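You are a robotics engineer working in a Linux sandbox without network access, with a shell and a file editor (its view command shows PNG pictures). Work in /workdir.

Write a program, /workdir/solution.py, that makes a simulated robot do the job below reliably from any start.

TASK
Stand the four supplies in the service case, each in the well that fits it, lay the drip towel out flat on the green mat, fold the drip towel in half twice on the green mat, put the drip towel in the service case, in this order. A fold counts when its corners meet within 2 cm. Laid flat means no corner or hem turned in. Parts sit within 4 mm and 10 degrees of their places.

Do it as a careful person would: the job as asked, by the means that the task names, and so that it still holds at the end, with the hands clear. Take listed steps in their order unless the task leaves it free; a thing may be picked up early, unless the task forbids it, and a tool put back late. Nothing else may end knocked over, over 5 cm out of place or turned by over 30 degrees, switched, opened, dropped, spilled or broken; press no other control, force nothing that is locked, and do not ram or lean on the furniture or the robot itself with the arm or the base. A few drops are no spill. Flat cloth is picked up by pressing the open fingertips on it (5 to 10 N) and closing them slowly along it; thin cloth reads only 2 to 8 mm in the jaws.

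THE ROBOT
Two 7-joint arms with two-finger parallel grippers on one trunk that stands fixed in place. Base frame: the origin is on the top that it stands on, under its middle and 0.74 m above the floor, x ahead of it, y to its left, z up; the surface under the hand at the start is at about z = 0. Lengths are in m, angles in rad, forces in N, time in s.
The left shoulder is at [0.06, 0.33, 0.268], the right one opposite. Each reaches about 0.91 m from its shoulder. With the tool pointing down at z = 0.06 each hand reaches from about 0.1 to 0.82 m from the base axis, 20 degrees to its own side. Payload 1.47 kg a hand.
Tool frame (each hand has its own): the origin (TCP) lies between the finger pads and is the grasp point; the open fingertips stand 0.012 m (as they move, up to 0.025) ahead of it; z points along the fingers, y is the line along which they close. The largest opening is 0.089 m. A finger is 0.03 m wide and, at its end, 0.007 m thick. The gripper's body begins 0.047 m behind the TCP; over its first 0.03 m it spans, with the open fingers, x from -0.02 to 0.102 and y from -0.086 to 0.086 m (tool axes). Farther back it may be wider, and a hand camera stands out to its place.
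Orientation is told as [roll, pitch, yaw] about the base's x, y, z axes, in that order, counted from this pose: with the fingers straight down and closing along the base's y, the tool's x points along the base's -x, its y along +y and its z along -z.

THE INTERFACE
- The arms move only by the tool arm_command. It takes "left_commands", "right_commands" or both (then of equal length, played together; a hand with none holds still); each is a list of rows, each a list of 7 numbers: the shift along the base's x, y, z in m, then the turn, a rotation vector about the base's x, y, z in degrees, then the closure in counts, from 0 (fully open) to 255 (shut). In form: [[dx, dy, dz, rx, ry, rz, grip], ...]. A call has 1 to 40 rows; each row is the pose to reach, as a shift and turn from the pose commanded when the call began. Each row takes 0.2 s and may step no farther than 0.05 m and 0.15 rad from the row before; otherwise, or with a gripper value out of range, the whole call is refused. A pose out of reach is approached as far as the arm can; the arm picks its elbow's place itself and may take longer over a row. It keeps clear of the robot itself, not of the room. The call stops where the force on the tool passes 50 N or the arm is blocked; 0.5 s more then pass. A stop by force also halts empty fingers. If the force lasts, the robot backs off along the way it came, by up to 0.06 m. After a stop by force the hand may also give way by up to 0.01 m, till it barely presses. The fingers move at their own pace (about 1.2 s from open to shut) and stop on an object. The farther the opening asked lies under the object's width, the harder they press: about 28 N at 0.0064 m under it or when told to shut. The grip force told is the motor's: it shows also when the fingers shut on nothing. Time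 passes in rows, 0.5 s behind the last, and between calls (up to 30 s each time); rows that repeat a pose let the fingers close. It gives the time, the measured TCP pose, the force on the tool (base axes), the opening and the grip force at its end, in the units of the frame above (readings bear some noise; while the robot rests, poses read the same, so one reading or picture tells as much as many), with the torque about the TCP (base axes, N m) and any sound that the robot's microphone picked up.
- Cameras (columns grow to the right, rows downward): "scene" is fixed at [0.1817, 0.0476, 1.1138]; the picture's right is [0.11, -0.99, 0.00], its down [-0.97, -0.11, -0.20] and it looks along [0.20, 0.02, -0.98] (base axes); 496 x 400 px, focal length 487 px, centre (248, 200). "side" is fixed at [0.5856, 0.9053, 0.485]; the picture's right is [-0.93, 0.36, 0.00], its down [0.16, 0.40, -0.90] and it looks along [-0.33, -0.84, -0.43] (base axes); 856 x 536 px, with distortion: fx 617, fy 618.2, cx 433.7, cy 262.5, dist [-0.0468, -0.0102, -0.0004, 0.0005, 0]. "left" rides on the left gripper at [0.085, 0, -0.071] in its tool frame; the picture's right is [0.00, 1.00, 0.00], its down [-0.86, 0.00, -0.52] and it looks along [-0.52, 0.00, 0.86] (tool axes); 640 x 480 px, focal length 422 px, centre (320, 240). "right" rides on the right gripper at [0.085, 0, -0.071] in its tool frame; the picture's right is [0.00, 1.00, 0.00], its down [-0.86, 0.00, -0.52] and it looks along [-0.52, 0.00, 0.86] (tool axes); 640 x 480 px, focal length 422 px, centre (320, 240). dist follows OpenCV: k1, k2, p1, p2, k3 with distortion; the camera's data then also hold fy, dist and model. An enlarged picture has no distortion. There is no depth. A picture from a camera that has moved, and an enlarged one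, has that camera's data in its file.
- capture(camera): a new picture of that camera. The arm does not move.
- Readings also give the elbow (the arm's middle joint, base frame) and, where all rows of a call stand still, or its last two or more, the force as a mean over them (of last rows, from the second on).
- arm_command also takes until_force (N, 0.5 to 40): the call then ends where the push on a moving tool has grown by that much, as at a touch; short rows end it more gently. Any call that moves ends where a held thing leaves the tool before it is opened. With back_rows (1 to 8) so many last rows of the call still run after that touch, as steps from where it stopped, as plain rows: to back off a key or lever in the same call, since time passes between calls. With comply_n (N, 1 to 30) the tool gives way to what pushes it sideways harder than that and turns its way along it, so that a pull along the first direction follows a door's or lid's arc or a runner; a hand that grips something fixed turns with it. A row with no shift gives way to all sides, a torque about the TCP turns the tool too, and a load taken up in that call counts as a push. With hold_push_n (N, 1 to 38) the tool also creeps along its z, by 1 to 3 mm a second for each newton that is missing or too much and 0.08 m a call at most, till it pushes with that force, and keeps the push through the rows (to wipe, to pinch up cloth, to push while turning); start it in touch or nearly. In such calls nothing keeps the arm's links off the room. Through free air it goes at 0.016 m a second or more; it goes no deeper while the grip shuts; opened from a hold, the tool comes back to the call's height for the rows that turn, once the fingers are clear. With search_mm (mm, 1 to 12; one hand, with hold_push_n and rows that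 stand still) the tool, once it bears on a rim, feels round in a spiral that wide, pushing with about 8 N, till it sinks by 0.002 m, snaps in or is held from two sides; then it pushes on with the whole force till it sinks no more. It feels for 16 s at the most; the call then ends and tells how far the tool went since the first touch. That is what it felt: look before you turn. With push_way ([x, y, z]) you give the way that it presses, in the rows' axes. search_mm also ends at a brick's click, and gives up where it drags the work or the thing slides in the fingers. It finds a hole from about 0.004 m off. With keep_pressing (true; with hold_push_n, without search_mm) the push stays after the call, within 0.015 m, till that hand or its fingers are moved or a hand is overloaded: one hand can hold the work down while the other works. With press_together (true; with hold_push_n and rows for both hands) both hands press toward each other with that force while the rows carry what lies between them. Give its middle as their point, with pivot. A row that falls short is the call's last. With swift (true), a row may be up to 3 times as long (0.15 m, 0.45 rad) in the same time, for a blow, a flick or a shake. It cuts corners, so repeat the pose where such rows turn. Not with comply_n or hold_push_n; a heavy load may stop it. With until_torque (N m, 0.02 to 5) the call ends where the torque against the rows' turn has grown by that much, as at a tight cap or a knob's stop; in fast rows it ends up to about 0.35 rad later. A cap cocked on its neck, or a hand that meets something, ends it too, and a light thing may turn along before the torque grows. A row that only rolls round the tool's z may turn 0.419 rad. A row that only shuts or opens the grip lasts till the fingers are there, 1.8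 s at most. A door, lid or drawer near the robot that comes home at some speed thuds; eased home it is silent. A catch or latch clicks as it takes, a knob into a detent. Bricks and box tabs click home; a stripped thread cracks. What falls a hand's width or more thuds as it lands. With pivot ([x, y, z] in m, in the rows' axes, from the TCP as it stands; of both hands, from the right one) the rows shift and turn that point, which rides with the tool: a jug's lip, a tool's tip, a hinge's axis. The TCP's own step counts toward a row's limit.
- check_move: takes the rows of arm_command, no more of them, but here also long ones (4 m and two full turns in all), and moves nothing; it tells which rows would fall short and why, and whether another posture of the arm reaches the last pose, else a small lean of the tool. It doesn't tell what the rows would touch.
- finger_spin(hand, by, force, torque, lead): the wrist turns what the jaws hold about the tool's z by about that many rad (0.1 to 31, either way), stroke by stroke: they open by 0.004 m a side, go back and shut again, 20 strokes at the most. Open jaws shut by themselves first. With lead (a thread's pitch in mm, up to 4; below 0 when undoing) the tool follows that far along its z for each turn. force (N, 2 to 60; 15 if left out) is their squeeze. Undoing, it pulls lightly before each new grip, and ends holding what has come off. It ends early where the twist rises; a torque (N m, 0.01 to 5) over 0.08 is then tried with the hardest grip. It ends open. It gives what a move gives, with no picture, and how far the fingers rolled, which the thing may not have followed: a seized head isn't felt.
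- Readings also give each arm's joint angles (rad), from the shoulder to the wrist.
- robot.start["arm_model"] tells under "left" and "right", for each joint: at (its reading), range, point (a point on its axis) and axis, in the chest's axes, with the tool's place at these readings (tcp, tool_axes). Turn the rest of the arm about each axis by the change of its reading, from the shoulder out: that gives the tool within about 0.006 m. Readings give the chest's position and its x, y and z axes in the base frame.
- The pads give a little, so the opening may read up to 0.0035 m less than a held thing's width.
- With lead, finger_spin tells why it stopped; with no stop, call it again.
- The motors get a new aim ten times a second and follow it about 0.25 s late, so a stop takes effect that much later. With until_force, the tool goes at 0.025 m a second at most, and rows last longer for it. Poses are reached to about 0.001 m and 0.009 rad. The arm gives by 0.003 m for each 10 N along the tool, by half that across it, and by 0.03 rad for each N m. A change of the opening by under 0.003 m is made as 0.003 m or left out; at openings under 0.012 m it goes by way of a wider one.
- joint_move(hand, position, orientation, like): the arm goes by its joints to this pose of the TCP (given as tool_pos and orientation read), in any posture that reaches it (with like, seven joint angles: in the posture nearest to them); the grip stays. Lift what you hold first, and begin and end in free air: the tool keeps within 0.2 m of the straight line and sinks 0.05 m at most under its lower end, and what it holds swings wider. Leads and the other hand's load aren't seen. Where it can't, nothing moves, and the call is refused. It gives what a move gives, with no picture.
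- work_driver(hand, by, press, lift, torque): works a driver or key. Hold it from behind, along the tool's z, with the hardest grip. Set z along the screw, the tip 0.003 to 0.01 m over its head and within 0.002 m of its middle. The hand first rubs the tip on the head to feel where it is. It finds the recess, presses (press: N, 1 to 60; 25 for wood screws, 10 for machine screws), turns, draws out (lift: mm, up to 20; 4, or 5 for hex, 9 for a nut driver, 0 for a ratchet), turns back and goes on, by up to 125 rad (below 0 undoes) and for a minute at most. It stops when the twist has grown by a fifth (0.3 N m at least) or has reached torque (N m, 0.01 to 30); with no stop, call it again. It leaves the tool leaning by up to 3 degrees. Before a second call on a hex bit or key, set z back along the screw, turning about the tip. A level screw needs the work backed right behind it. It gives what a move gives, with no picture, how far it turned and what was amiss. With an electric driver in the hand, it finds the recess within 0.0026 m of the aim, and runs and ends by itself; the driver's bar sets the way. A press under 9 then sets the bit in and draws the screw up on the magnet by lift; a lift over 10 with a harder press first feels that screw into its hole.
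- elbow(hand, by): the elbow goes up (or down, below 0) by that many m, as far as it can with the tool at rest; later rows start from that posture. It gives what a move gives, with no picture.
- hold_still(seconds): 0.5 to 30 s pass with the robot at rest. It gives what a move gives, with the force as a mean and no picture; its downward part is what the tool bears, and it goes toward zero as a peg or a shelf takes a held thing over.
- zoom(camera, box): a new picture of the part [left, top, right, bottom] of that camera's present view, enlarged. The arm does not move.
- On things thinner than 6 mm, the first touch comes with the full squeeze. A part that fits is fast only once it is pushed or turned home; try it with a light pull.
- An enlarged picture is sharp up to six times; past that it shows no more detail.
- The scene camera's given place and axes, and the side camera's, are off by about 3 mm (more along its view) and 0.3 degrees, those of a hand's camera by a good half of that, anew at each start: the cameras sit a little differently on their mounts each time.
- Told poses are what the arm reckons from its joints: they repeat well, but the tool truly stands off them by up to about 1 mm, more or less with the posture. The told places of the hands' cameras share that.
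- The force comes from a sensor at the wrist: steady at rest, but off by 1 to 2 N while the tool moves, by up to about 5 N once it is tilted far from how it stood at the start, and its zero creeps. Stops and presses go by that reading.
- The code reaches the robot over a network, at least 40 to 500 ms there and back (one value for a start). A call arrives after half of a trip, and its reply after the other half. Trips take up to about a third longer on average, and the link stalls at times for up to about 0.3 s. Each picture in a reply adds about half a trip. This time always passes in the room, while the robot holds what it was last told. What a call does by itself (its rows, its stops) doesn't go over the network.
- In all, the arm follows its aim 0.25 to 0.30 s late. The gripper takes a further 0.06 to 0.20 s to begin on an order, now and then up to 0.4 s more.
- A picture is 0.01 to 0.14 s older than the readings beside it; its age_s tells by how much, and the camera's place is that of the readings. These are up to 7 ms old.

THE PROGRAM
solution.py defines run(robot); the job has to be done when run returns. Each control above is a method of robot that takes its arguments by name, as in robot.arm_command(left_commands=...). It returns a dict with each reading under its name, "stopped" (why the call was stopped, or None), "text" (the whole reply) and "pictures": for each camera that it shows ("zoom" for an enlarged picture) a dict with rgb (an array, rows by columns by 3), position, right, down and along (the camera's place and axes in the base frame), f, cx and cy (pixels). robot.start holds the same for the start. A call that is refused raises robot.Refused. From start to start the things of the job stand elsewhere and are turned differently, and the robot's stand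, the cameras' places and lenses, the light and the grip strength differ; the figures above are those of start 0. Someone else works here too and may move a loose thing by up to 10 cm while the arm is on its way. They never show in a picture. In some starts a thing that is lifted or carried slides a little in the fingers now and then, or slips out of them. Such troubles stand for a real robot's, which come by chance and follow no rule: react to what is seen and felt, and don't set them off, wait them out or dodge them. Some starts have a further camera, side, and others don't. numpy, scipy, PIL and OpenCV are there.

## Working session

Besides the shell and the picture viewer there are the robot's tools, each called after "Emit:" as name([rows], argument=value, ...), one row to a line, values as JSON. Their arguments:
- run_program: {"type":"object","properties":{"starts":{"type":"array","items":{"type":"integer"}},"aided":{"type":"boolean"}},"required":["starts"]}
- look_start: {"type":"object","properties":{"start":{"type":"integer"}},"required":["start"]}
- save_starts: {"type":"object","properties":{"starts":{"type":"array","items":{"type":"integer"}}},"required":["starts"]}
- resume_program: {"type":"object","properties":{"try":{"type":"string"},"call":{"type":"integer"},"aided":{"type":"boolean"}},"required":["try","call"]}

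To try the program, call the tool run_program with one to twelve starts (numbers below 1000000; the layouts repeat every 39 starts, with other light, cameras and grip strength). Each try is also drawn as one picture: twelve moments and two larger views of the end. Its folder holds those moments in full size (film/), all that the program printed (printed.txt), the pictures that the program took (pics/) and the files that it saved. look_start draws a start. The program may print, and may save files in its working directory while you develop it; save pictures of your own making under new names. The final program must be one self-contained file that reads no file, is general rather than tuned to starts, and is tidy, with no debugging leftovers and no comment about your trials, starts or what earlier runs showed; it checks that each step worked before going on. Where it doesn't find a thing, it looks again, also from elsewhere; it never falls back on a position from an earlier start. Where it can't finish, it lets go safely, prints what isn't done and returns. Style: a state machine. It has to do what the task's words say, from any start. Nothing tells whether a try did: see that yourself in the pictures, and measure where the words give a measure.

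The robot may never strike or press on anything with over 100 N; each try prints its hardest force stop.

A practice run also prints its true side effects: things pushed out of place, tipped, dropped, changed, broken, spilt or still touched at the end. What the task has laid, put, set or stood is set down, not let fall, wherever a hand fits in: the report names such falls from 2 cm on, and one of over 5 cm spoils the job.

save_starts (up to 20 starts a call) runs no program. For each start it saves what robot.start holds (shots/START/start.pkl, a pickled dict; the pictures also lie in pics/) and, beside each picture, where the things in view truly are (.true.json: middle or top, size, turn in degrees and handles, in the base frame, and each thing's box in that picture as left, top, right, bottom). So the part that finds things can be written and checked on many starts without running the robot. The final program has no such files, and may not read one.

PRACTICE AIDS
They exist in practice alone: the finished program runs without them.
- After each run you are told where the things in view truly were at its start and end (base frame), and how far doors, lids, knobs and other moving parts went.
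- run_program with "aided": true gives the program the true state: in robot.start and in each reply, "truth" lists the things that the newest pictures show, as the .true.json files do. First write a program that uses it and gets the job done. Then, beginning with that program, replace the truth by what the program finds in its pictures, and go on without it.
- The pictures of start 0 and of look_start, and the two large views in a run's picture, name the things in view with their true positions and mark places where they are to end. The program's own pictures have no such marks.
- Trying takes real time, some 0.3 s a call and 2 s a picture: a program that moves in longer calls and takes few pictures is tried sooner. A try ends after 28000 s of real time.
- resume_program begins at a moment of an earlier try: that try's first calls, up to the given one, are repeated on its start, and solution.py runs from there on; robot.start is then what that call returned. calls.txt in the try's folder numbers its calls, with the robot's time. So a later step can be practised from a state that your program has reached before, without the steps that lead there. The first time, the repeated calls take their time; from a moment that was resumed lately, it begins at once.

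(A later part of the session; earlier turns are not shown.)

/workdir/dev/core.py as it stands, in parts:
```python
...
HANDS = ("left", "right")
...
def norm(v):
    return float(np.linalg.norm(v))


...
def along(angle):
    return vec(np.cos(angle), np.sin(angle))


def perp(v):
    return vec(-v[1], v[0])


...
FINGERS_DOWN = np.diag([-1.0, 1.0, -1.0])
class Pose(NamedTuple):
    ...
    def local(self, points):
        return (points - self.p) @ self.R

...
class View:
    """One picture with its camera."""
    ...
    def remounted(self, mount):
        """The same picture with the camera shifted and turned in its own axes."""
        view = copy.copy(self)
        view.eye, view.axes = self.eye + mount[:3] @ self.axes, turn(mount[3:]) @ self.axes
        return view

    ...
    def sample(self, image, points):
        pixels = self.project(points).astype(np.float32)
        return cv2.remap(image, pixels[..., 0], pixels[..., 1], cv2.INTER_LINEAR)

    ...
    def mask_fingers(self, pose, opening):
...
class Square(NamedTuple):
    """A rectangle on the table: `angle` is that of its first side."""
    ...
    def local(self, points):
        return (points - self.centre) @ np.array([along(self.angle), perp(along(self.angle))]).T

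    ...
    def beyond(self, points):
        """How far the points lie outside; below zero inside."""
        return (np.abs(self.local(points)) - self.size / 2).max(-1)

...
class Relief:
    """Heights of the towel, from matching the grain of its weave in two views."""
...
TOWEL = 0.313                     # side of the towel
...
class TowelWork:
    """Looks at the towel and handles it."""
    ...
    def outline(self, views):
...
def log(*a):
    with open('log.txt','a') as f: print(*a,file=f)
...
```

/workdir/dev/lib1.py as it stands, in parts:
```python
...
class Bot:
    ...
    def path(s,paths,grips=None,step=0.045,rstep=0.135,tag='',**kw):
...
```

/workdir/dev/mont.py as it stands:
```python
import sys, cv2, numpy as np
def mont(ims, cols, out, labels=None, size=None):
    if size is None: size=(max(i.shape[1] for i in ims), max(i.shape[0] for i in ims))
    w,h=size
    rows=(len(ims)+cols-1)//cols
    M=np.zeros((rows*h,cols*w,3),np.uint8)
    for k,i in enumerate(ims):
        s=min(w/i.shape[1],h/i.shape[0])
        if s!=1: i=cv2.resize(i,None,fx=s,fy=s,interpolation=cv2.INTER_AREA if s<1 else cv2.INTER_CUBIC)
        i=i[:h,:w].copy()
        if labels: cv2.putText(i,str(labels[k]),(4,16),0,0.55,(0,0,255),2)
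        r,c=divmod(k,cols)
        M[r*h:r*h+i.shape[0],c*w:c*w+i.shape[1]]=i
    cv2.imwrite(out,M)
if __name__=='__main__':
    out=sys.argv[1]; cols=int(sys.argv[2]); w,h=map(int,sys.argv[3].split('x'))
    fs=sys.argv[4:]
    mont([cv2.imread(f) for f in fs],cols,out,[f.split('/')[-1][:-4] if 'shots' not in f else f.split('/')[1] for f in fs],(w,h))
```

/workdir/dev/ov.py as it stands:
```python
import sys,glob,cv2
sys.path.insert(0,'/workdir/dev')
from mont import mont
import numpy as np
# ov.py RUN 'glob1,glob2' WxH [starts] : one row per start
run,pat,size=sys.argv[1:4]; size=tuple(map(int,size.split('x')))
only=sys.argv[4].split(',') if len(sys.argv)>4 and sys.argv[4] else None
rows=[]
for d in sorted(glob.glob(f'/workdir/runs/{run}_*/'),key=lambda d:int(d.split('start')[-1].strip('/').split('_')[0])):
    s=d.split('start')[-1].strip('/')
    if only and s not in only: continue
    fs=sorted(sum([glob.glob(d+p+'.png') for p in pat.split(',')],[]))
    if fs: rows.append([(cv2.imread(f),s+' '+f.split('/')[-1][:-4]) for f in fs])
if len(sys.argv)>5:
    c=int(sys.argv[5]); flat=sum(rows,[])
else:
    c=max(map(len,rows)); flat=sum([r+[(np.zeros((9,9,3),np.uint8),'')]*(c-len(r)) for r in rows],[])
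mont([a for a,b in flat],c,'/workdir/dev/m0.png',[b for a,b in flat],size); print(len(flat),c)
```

View /workdir/dev/m0.png

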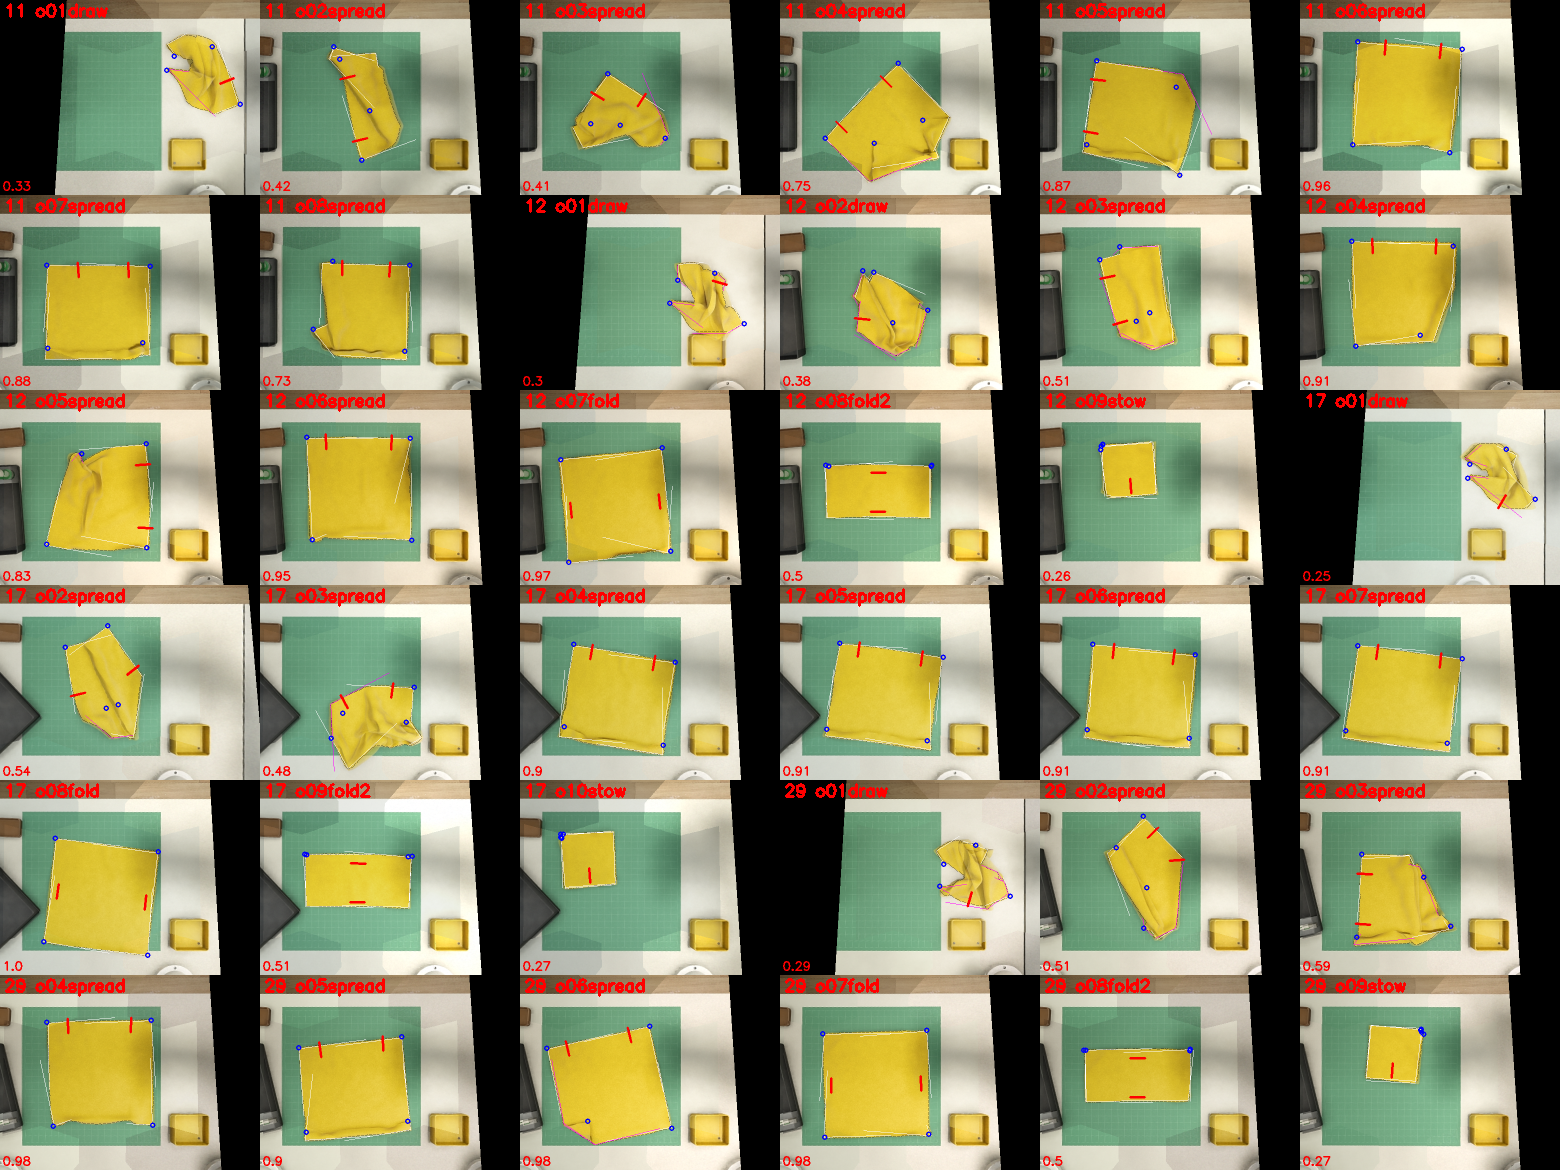

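```bash
cd /workdir; for s in 0 2 4 9 12 17 19 24 29 31 35; do echo "== $s"; grep -A400 'STATE FOLD_ONCE' runs/029_start$s/log.txt | grep '^towel\|^uv\|^area\|^middle' | cut -c1-70 | tr '\n' ';' | cut -c1-520; echo; done; python3 dev/ov.py 029 'x*_zc*' 390x300 "2,4,9,12,17,19,29,35" 8 >/dev/null; ls runs/029_start2/*.png | tail -16
```

```text
== 0
middle 0.3125 -0.93;middle 0.314 -0.98;towel 0.5 top 0.01 z [2, 1, 1, 3] d [7, 314, 5, 316, 321, 309] [[449, ;area 0.500 [0.16  0.319] off -0.030;uv [[75, 162], [75, 155], [75, -159], [74, -154]];middle 0.312 0.24;middle 0.3165 -0.86;towel 0.26 top 0.012 z [1, 2, 3, 6] d [5, 3, 8, 2, 6, 7] [[507, 103], ;area 0.256 [0.162 0.162] off -0.057;uv [[75, 79], [79, 76], [81, 78], [73, 80]];middle 0.1561 0.5;

== 2
middle 0.3118 -0.97;middle 0.3104 -0.98;towel 0.51 top 0.011 z [1, 3, 7, 2] d [4, 312, 5, 315, 316, 311] [[449;area 0.508 [0.162 0.317] off -0.030;uv [[75, 159], [73, 155], [76, -157], [71, -156]];middle 0.315 0.2;middle 0.315 0.0;towel 0.26 top 0.024 z [1, 1, 6, 3] d [54, 55, 14, 6, 8, 52] [[504, 55;area 0.259 [0.163 0.164] off -0.053;uv [[79, 74], [33, 44], [74, 81], [80, 68]];middle 0.1557 -0.78;

== 4
middle 0.3134 0.08;middle 0.3122 -0.08;towel 0.51 top 0.008 z [1, 3, 2, 1] d [6, 314, 4, 316, 319, 311] [[451;area 0.501 [0.16  0.317] off -0.032;uv [[77, -160], [74, -155], [77, 159], [75, 156]];middle 0.3136 0.13;middle 0.3157 0.32;towel 0.27 top 0.017 z [3, 6, 1, 1] d [9, 4, 10, 4, 12, 6] [[513, 102];area 0.260 [0.164 0.162] off -0.057;uv [[82, 75], [73, 77], [71, 81], [78, 74]];middle 0.1593 0.01;

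== 9
middle 0.3131 -0.93;middle 0.3101 -0.99;towel 0.49 top 0.016 z [1, 10, 14, 15] d [313, 2, 304, 9, 313, 304] [[;area 0.496 [0.159 0.317] off -0.034;uv [[76, 158], [74, -155], [76, -155], [76, 149]];middle 0.312 -0.48;middle 0.314 0.84;towel 0.27 top 0.02 z [3, 13, 18, 1] d [7, 7, 9, 6, 14, 4] [[508, 116];area 0.259 [0.162 0.163] off -0.054;uv [[81, 75], [76, 78], [69, 80], [75, 74]];middle 0.1588 0.87;

== 12
middle 0.3142 -0.98;middle 0.3118 -0.9;towel 0.5 top 0.012 z [1, 1, 3, 12] d [317, 3, 309, 9, 318, 308] [[448;area 0.501 [0.162 0.317] off -0.030;uv [[78, 158], [74, -159], [77, -160], [75, 149]];middle 0.3099 0.06;middle 0.3165 0.85;towel 0.26 top 0.023 z [3, 6, 9, 1] d [1, 6, 11, 17, 7, 16] [[511, 101;area 0.254 [0.163 0.159] off -0.059;uv [[82, 73], [81, 73], [77, 78], [66, 80]];middle 0.1557 0.93;

== 17
middle 0.3152 -0.96;middle 0.314 -0.98;towel 0.51 top 0.012 z [1, 1, 3, 3] d [316, 6, 311, 11, 322, 305] [[44;area 0.502 [0.161 0.32 ] off -0.028;uv [[75, -161], [75, 155], [77, 161], [74, -150]];middle 0.3105 0.58;middle 0.3182 -0.6;towel 0.27 top 0.016 z [2, 1, 1, 6] d [8, 13, 4, 11, 9, 13] [[511, 67];area 0.260 [0.164 0.161] off -0.059;uv [[82, 79], [82, 71], [73, 79], [70, 77]];middle 0.158 -0.51;

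== 19
middle 0.3151 -0.98;middle 0.314 -0.98;towel 0.5 top 0.009 z [5, 6, 2, 1] d [4, 313, 5, 312, 317, 308] [[446,;area 0.504 [0.161 0.318] off -0.032;uv [[74, -157], [74, -153], [76, 160], [75, 155]];middle 0.3135 -0.15;middle 0.315 0.35;towel 0.26 top 0.024 z [8, 6, 1, 1] d [10, 7, 15, 3, 17, 9] [[505, 106;area 0.260 [0.166 0.16 ] off -0.056;uv [[80, 67], [72, 73], [69, 80], [81, 70]];middle 0.1569 0.87;

== 24
middle 0.313 0.73;middle 0.3038 -0.71;towel 0.5 top 0.01 z [1, 1, 5, 4] d [316, 4, 313, 4, 316, 313] [[446, ;area 0.505 [0.162 0.318] off -0.030;uv [[78, -158], [74, 158], [78, 158], [75, -155]];middle 0.3135 0.13;middle 0.3152 0.27;towel 0.32 top 0.029 z [2, 1, 3, 1] d [12, 106, 27, 91, 118, 79] [[570;area 0.307 [0.206 0.202] off -0.011;uv [[105, 5], [99, 15], [39, 102], [56, 81]];

== 29
middle 0.3139 -0.96;middle 0.314 -0.8;towel 0.5 top 0.011 z [2, 3, 1, 1] d [313, 6, 318, 4, 319, 312] [[451,;area 0.505 [0.16  0.318] off -0.031;uv [[77, -158], [76, 155], [77, 161], [73, -157]];middle 0.314 -0.13;middle 0.3178 0.06;towel 0.27 top 0.014 z [1, 5, 3, 2] d [8, 8, 3, 15, 16, 7] [[497, -33];area 0.259 [0.165 0.163] off -0.057;uv [[68, -81], [74, -75], [82, -73], [80, -71]];middle 0.1559 0.79;

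== 31
middle 0.306 -0.94;middle 0.3088 -0.93;towel 0.51 top 0.011 z [3, 1, 1, 3] d [2, 316, 3, 315, 318, 313] [[448;area 0.496 [0.162 0.317] off -0.030;uv [[75, -159], [75, -157], [73, 159], [74, 156]];middle 0.3089 -0.04;middle 0.3153 -0.03;towel 0.26 top 0.022 z [6, 2, 1, 1] d [10, 5, 15, 9, 6, 18] [[501, 3],;area 0.251 [0.163 0.158] off -0.062;uv [[73, 80], [80, 74], [79, 79], [64, 80]];middle 0.1529 -0.67;

== 35
middle 0.3132 -0.98;middle 0.3136 -0.99;towel 0.5 top 0.01 z [1, 1, 3, 3] d [317, 5, 313, 9, 322, 308] [[447, ;area 0.502 [0.161 0.321] off -0.031;uv [[76, -162], [77, 155], [77, 160], [74, -153]];middle 0.309 0.45;middle 0.3195 0.04;towel 0.27 top 0.018 z [3, 1, 1, 7] d [3, 11, 4, 11, 14, 9] [[513, 99];area 0.259 [0.165 0.16 ] off -0.058;uv [[82, 73], [79, 73], [70, 81], [71, 77]];middle 0.1575 0.63;

runs/029_start2/x025_watch_l.png
runs/029_start2/x026_watch_r.png
runs/029_start2/x027_watch_l.png
runs/029_start2/x028_watch_r.png
runs/029_start2/x029_fold_l.png
runs/029_start2/x030_fold_r.png
runs/029_start2/x031_za_sz.png
runs/029_start2/x032_zb_sz.png
runs/029_start2/x033_zc_sz.png
runs/029_start2/x034_fold_l.png
runs/029_start2/x035_fold_r.png
runs/029_start2/x036_stow_l.png
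runs/029_start2/x037_za_sz.png
runs/029_start2/x038_zb_sz.png
runs/029_start2/x039_zc_sz.png
runs/029_start2/x040_confirm_l.png
```

```bash
cd /workdir; cat > dev/sq0.py <<'EOF'
import sys,glob,json,re,cv2,numpy as np
sys.path.insert(0,'/workdir/dev')
from core import *
from mont import mont
def load(f,mounts):
    j=json.load(open(f[:-4]+'.json')); j['rgb']=cv2.imread(f)[...,::-1]; h={'l':'left','r':'right'}[f[-5]]
    v=View(j).remounted(mounts[h]); r=j['read']
    R=Rotation.from_euler('xyz',r[h+'_orientation']).as_matrix(); v.mask_fingers(Pose(np.array(r[h+'_tool_pos']),R@FINGERS_DOWN),r[h+'_width'])
    return v,j
def ctx(d):
    txt=open(d+'/log.txt').read(); x=np.array([float(t) for t in re.search(r'calib \[([^\]]*)\]',txt).group(1).split()])
    w=TowelWork(type('B',(),{'obstacles':{}})()); w.mat=Square(x[:2],x[2],x[3:5]); return w,dict(zip(HANDS,x[5:].reshape(2,6)))
def squares(run):
    for d in sorted(glob.glob(f'/workdir/runs/{run}_start*')):
        try: w,m=ctx(d)
        except Exception: continue
        for f in sorted(glob.glob(d+'/x*_fold_l.png')):
            n=int(f.split('/')[-1][1:4]); g=f'{d}/x{n+1:03d}_fold_r.png'
            try: (a,j),(b,_)=load(f,m),load(g,m); o,_=w.outline([a,b])
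            except Exception as e: continue
            if o.area/TOWEL**2<0.33:
                t=[t for t in (j['truth'] or []) if t['name']=='drip towel']
                yield d.split('start')[-1],w,[a,b],o,(np.array(t[0]['own_corners']) if t else None)
if __name__=='__main__':
    ims=[];lab=[]
    for s,w,views,o,C in squares(sys.argv[1]):
        R=Relief(views,w.mat,o.points); g=np.linspace(0.1,-0.1,200); P=o.box.centre+g[:,None,None]*along(o.box.angle)+g[None,:,None]*perp(along(o.box.angle))
        H=R(P); im=cv2.applyColorMap(np.uint8(np.clip(H/0.025,0,1)*255),cv2.COLORMAP_TURBO); im[o.box.beyond(P)>0.002]=0
        Q=0
        if C is not None:
            for c in o.box.local(C[:,:2]): cv2.circle(im,(int((0.1-c[1])*1000),int((0.1-c[0])*1000)),2,(255,255,255),1)
            Q=max(norm(a-b) for a in C[:,:2] for b in C[:,:2])*1000
        P3=np.dstack([P,np.full(P.shape[:2],0.008)])
        ims.append(np.hstack([im,views[0].sample(views[0].rgb,P3)[...,::-1],views[1].sample(views[1].rgb,P3)[...,::-1]])); lab.append(f'{s} Q{Q:.0f}')
    mont(ims,3,'/workdir/dev/m0.png',lab,(540,180))
EOF
python3 dev/sq0.py 029
```

```text
(no output)
```

View /workdir/dev/m0.png

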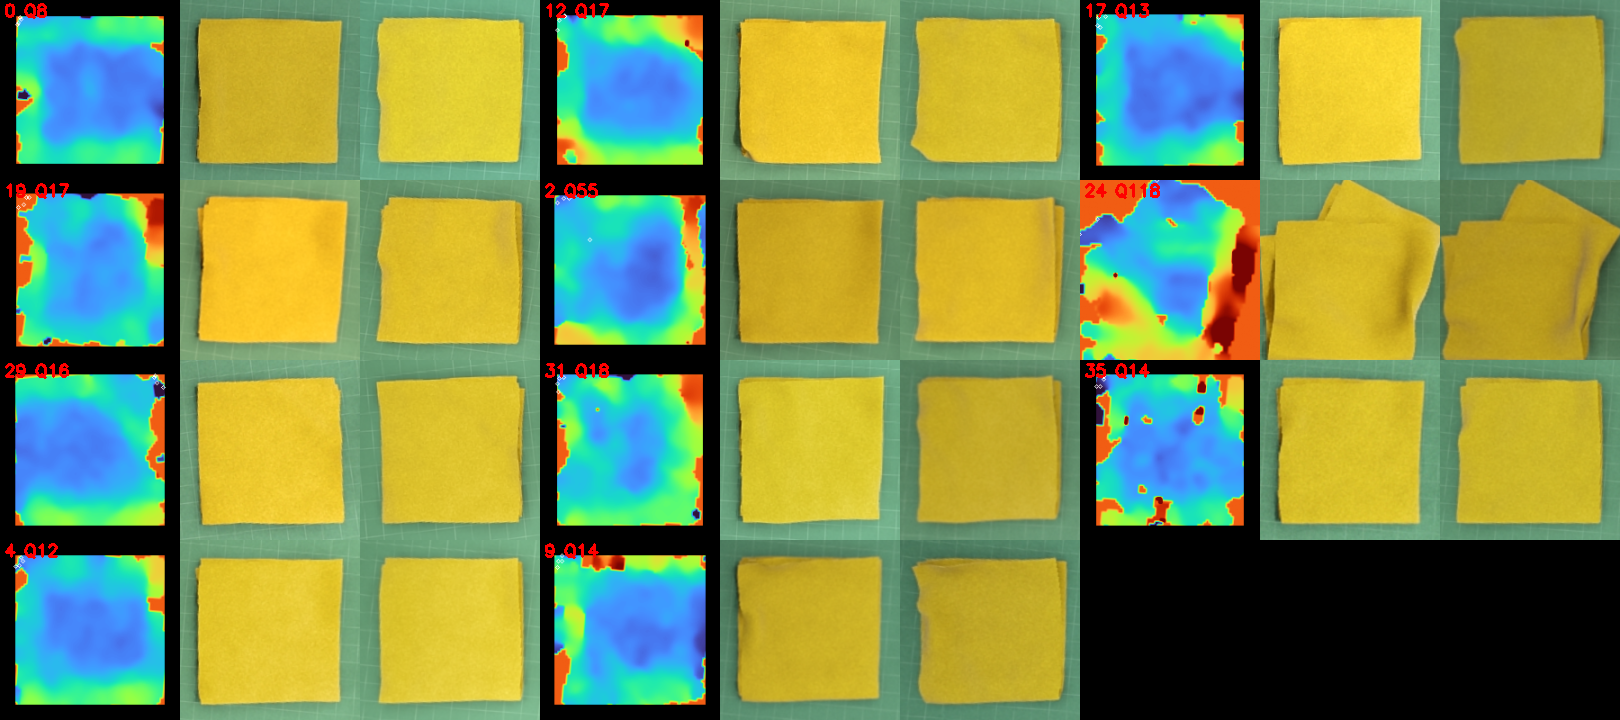

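```bash
cd /workdir; python3 - <<'EOF'
import glob,cv2,sys
sys.path.insert(0,'dev')
from mont import mont
fs=[]
for s in (2,24,0):
    fs+=sorted(glob.glob(f'runs/029_start{s}/x*_z[abc]_sz.png'))[:3]
mont([cv2.imread(f) for f in fs],3,'dev/m0.png',[f[9:-4] for f in fs],(480,370))
EOF
grep -A45 'STATE FOLD_AGAIN' runs/029_start2/log.txt | grep -v 'hold_ \|x0' | cut -c1-330 | head -24;  grep -A45 'STATE FOLD_AGAIN' runs/029_start24/log.txt | grep -v 'hold_ \|x0' | cut -c1-380 | head -26
```

```text
STATE FOLD_AGAIN
middle 0.315 0.2
middle 0.315 0.0
act fold2 [[0.428, -0.056], [0.31, -0.058]]
enter 6.47 [('right', 2), ('left', 1)]
  #166 [372.2/814] joint  dq=0.02 | r [ 0.459 -0.066  0.471] [-0.52  0.94 -2.71] F=[ 0.   0.  -0.8] w=0.0888 g=0.2 q=[ 1.2 -0.7 -0.6  2.3  0.1  0.5 -0.2]  
  #167 [375.4/819] joint  dq=0.05 | r [ 0.305 -0.058  0.131] [ 0.   -0.25  0.01] F=[0.3 0.1 0.2] w=0.0888 g=0.0 q=[-0.2  0.5  1.5  2.3  2.2 -1.   1.9]  
  #168 [377.6/821] joint  dq=0.02 | l [ 0.433 -0.056  0.13 ] [0.   0.25 0.  ] F=[-0.5  0.2  0.7] w=0.0888 g=0.0 q=[ 2.9 -1.2 -1.6  1.6 -1.   1.6 -1.8]  
  #169 [379.0/824] arm_c4  | r [ 0.306 -0.058  0.034] [-0.01 -0.24  0.01] F=[0.1 0.3 0.9] w=0.0336 g=0.2 q=[ 0.1  0.6  1.1  2.4  1.9 -0.9  2.2]  
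  #170 [381.4/838] arm_c6 {'hold_push_n': 7.0} | r [ 0.307 -0.057  0.029] [-0.   -0.24  0.01] F=[-0.3  0.2  8.3] w=0.0041 g=27.8 q=[ 0.1  0.7  1.1  2.4  1.9 -0.8  2.2]  
  #171 [382.4/847] arm_c2  | r [ 0.304 -0.059  0.072] [-0.   -0.25  0.01] F=[-0.1 -0.3  0. ] w=0.0041 g=27.9 q=[ 0.   0.6  1.3  2.3  2.  -0.9  2. ]  
pinched ['right']
  #172 [383.8/863] arm_c1  | l [ 0.433 -0.056  0.13 ] [-0.    0.25  0.01] F=[-0.7  0.3  0.5] w=0.0499 g=0.0 q=[ 2.9 -1.2 -1.6  1.6 -1.   1.6 -1.8]  
  #173 [385.2/879] arm_c4  | l [ 0.432 -0.056  0.035] [0.   0.24 0.02] F=[-0.2  0.4  0.7] w=0.0499 g=0.0 q=[ 2.9 -1.3 -1.7  1.7 -1.1  1.4 -1.7]  
ridge ['left']
  #174 [387.0/901] arm_c1  | l [ 0.432 -0.056  0.034] [0.   0.24 0.02] F=[-0.3  0.5  0.6] w=0.0043 g=28.5 q=[ 2.9 -1.3 -1.7  1.7 -1.1  1.4 -1.7]  
pinched ['left']
  st a 0.41 top 0.06 z [1, 3, 7, 2] d [5, 248, 4, 253, 253, 248] [[429, 71], [427, 66], [438, -182], [434, -182]]
  #176 [391.6/949] arm_c19  | l [0.629 0.026 0.202] [-0.6   0.24  1.5 ] F=[ 1.6  0.7 -0.7] w=0.0043 g=27.8 q=[ 2.5 -0.9 -1.7  1.9 -1.6  0.8 -0.2] | r [ 0.63  -0.098  0.201] [-0.6  -0.24  1.64] F=[-0.3  0.4  2.3] w=0.0041 g=27.7 q=[-0.4  1.   1.5  1.6  1.6 -1.  -0.2]  
hung [0.0043, 0.0041]
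  st b 0.09 top 0.209 z [58, 68, 76, 62] d [18, 86, 22, 50, 72, 64] [[615, 44], [604, 30], [686, 56], [664, 52]]
  #178 [394.9/996] arm_c13  | l [0.372 0.027 0.04 ] [-0.46  0.23  1.52] F=[ 1.7  0.6 -0.1] w=0.0043 g=28.5 q=[ 2.4 -0.9 -1.7  2.6 -1.9  0.8  0.6] | r [ 0.372 -0.099  0.041] [-0.45 -0.24  1.63] F=[1.6 0.1 1.1] w=0.0041 g=28.2 q=[-0.5  1.   1.4  2.7  1.1 -1.1  0.8]  
  st c 0.24 top 0.047 z [1, 1, 8, 3] d [54, 54, 16, 8, 8, 51] [[502, 56], [464, 18], [496, 62], [505, 49]]
letgo [0.0043, 0.0041]
STATE FOLD_AGAIN
middle 0.3135 0.13
middle 0.3152 0.27
act fold2 [[0.427, -0.007], [0.309, -0.006]]
enter 5.09 [('right', 1), ('left', 1)]
  #185 [443.6/936] joint  dq=0.07 | r [ 0.304 -0.005  0.13 ] [-0.    0.25  3.12] F=[-0.1 -0.2  0.1] w=0.0887 g=0.0 q=[-1.3  0.2  2.3  2.5 -0.6  0.7  1.4]  
  #186 [446.5/939] joint  dq=0.01 | l [ 0.435 -0.007  0.13 ] [ 0.   -0.42  3.13] F=[0.5 0.  0. ] w=0.0887 g=0.1 q=[-1.9 -0.6  2.4  1.6  0.6  1.5  0.3]  
  #187 [448.0/942] arm_c4  | r [ 0.304 -0.005  0.035] [0.01 0.25 3.13] F=[0.5 0.  0.4] w=0.034 g=0.1 q=[-1.3 -0.2  2.3  2.6 -0.2  0.3  1.2]  
  #188 [451.6/959] arm_c6 {'hold_push_n': 7.0} | r [ 0.307 -0.003  0.029] [-0.01  0.24  3.12] F=[-0.1  0.8  6.4] w=0.004 g=22.3 q=[-1.4 -0.2  2.4  2.6 -0.2  0.3  1.2]  
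  #189 [452.8/968] arm_c2  | r [ 0.303 -0.009  0.071] [0.   0.25 3.12] F=[ 0.1 -0.5  0.2] w=0.004 g=22.3 q=[-1.2 -0.   2.2  2.6 -0.5  0.5  1.4]  
pinched ['right']
  #190 [454.3/978] arm_c1  | l [ 0.435 -0.007  0.13 ] [ 0.   -0.42  3.12] F=[ 0.5  0.  -0.2] w=0.0445 g=0.0 q=[-1.9 -0.6  2.4  1.6  0.6  1.5  0.3]  
  #191 [455.9/990] arm_c4  | l [ 0.435 -0.007  0.037] [-0.   -0.41  3.12] F=[ 0.4 -0.2  0.6] w=0.0445 g=0.1 q=[-1.9 -0.8  2.4  1.7  0.7  1.3  0.2]  
ridge ['left']
  #192 [457.8/1003] arm_c1  | l [ 0.435 -0.006  0.037] [-0.   -0.41  3.12] F=[ 0.1  0.  -0.2] w=0.0127 g=20.9 q=[-1.9 -0.8  2.4  1.7  0.7  1.3  0.2]  
pinched ['left']
  st a 0.42 top 0.06 z [1, 1, 5, 4] d [273, 3, 271, 3, 273, 271] [[425, -151], [432, 122], [435, 122], [423, -149]]
  #194 [462.8/1048] arm_c19  | l [0.627 0.082 0.202] [ 0.6  -0.24 -1.64] F=[ 0.3 -1.  -0.4] w=0.0115 g=20.6 q=[-1.7 -0.5  2.1  2.1  1.1  0.4  1.2] | r [ 0.629 -0.053  0.202] [ 0.6   0.23 -1.49] F=[0.3 0.9 0.1] w=0.004 g=22.3 q=[-0.6  0.6  1.2  2.  -1.3  0.5 -0.2]  
hung [0.0115, 0.004]
  st b 0.08 top 0.201 z [-6, 0, 56, 44] d [19, 70, 36, 68, 85, 60] [[634, 19], [623, 34], [628, 104], [657, 83]]
  #196 [466.9/1089] arm_c13  | l [0.369 0.082 0.043] [ 0.71 -0.22 -1.65] F=[ 0.2 -0.9 -0.6] w=0.0115 g=21.2 q=[-0.8 -0.7  1.9  2.6  2.8  0.2  0.2] | r [ 0.366 -0.052  0.041] [ 0.7   0.22 -1.49] F=[-1.6  1.4 -0.9] w=0.004 g=21.7 q=[-0.6  0.4  1.3  2.7 -2.2  0.7  1.1] STOP stopped in row 13 (right hand): the force on the tool passed its limit at 50 N (the readings are from after 
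  st c 0.3 top 0.042 z [2, 1, 3, 1] d [13, 105, 28, 90, 118, 78] [[570, 8], [564, 19], [502, 104], [520, 83]]
letgo [0.0115, 0.004]
  #198 [468.8/1105] arm_c1  | l [0.369 0.082 0.043] [ 0.71 -0.22 -1.65] F=[ 0.3 -0.2 -0.4] w=0.0295 g=0.1 q=[-0.8 -0.7  1.9  2.6  2.8  0.2  0.2] | r [ 0.367 -0.052  0.041] [ 0.7   0.22 -1.49] F=[-0.4  0.5  0. ] w=0.03 g=0.0 q=[-0.6  0.4  1.3  2.7 -2.2  0.7  1.1]  ['stops so far: 1, the hardest at 50 N']
  #199 [470.5/1111] arm_c5  | l [0.342 0.091 0.13 ] [ 0.72 -0.22 -1.66] F=[ 0.1 -0.4 -0.5] w=0.0295 g=0.0 q=[-0.3 -0.5  1.4  2.7  2.6 -0.1  0.2] | r [ 0.343 -0.062  0.13 ] [ 0.71  0.23 -1.48] F=[-0.4  0.6 -0.3] w=0.03 g=0.1 q=[-1.3  0.6  2.1  2.8 -1.8  0.7  0.7]  ['stops so far: 1, the hardest at 50 N']
STATE INSPECT
```

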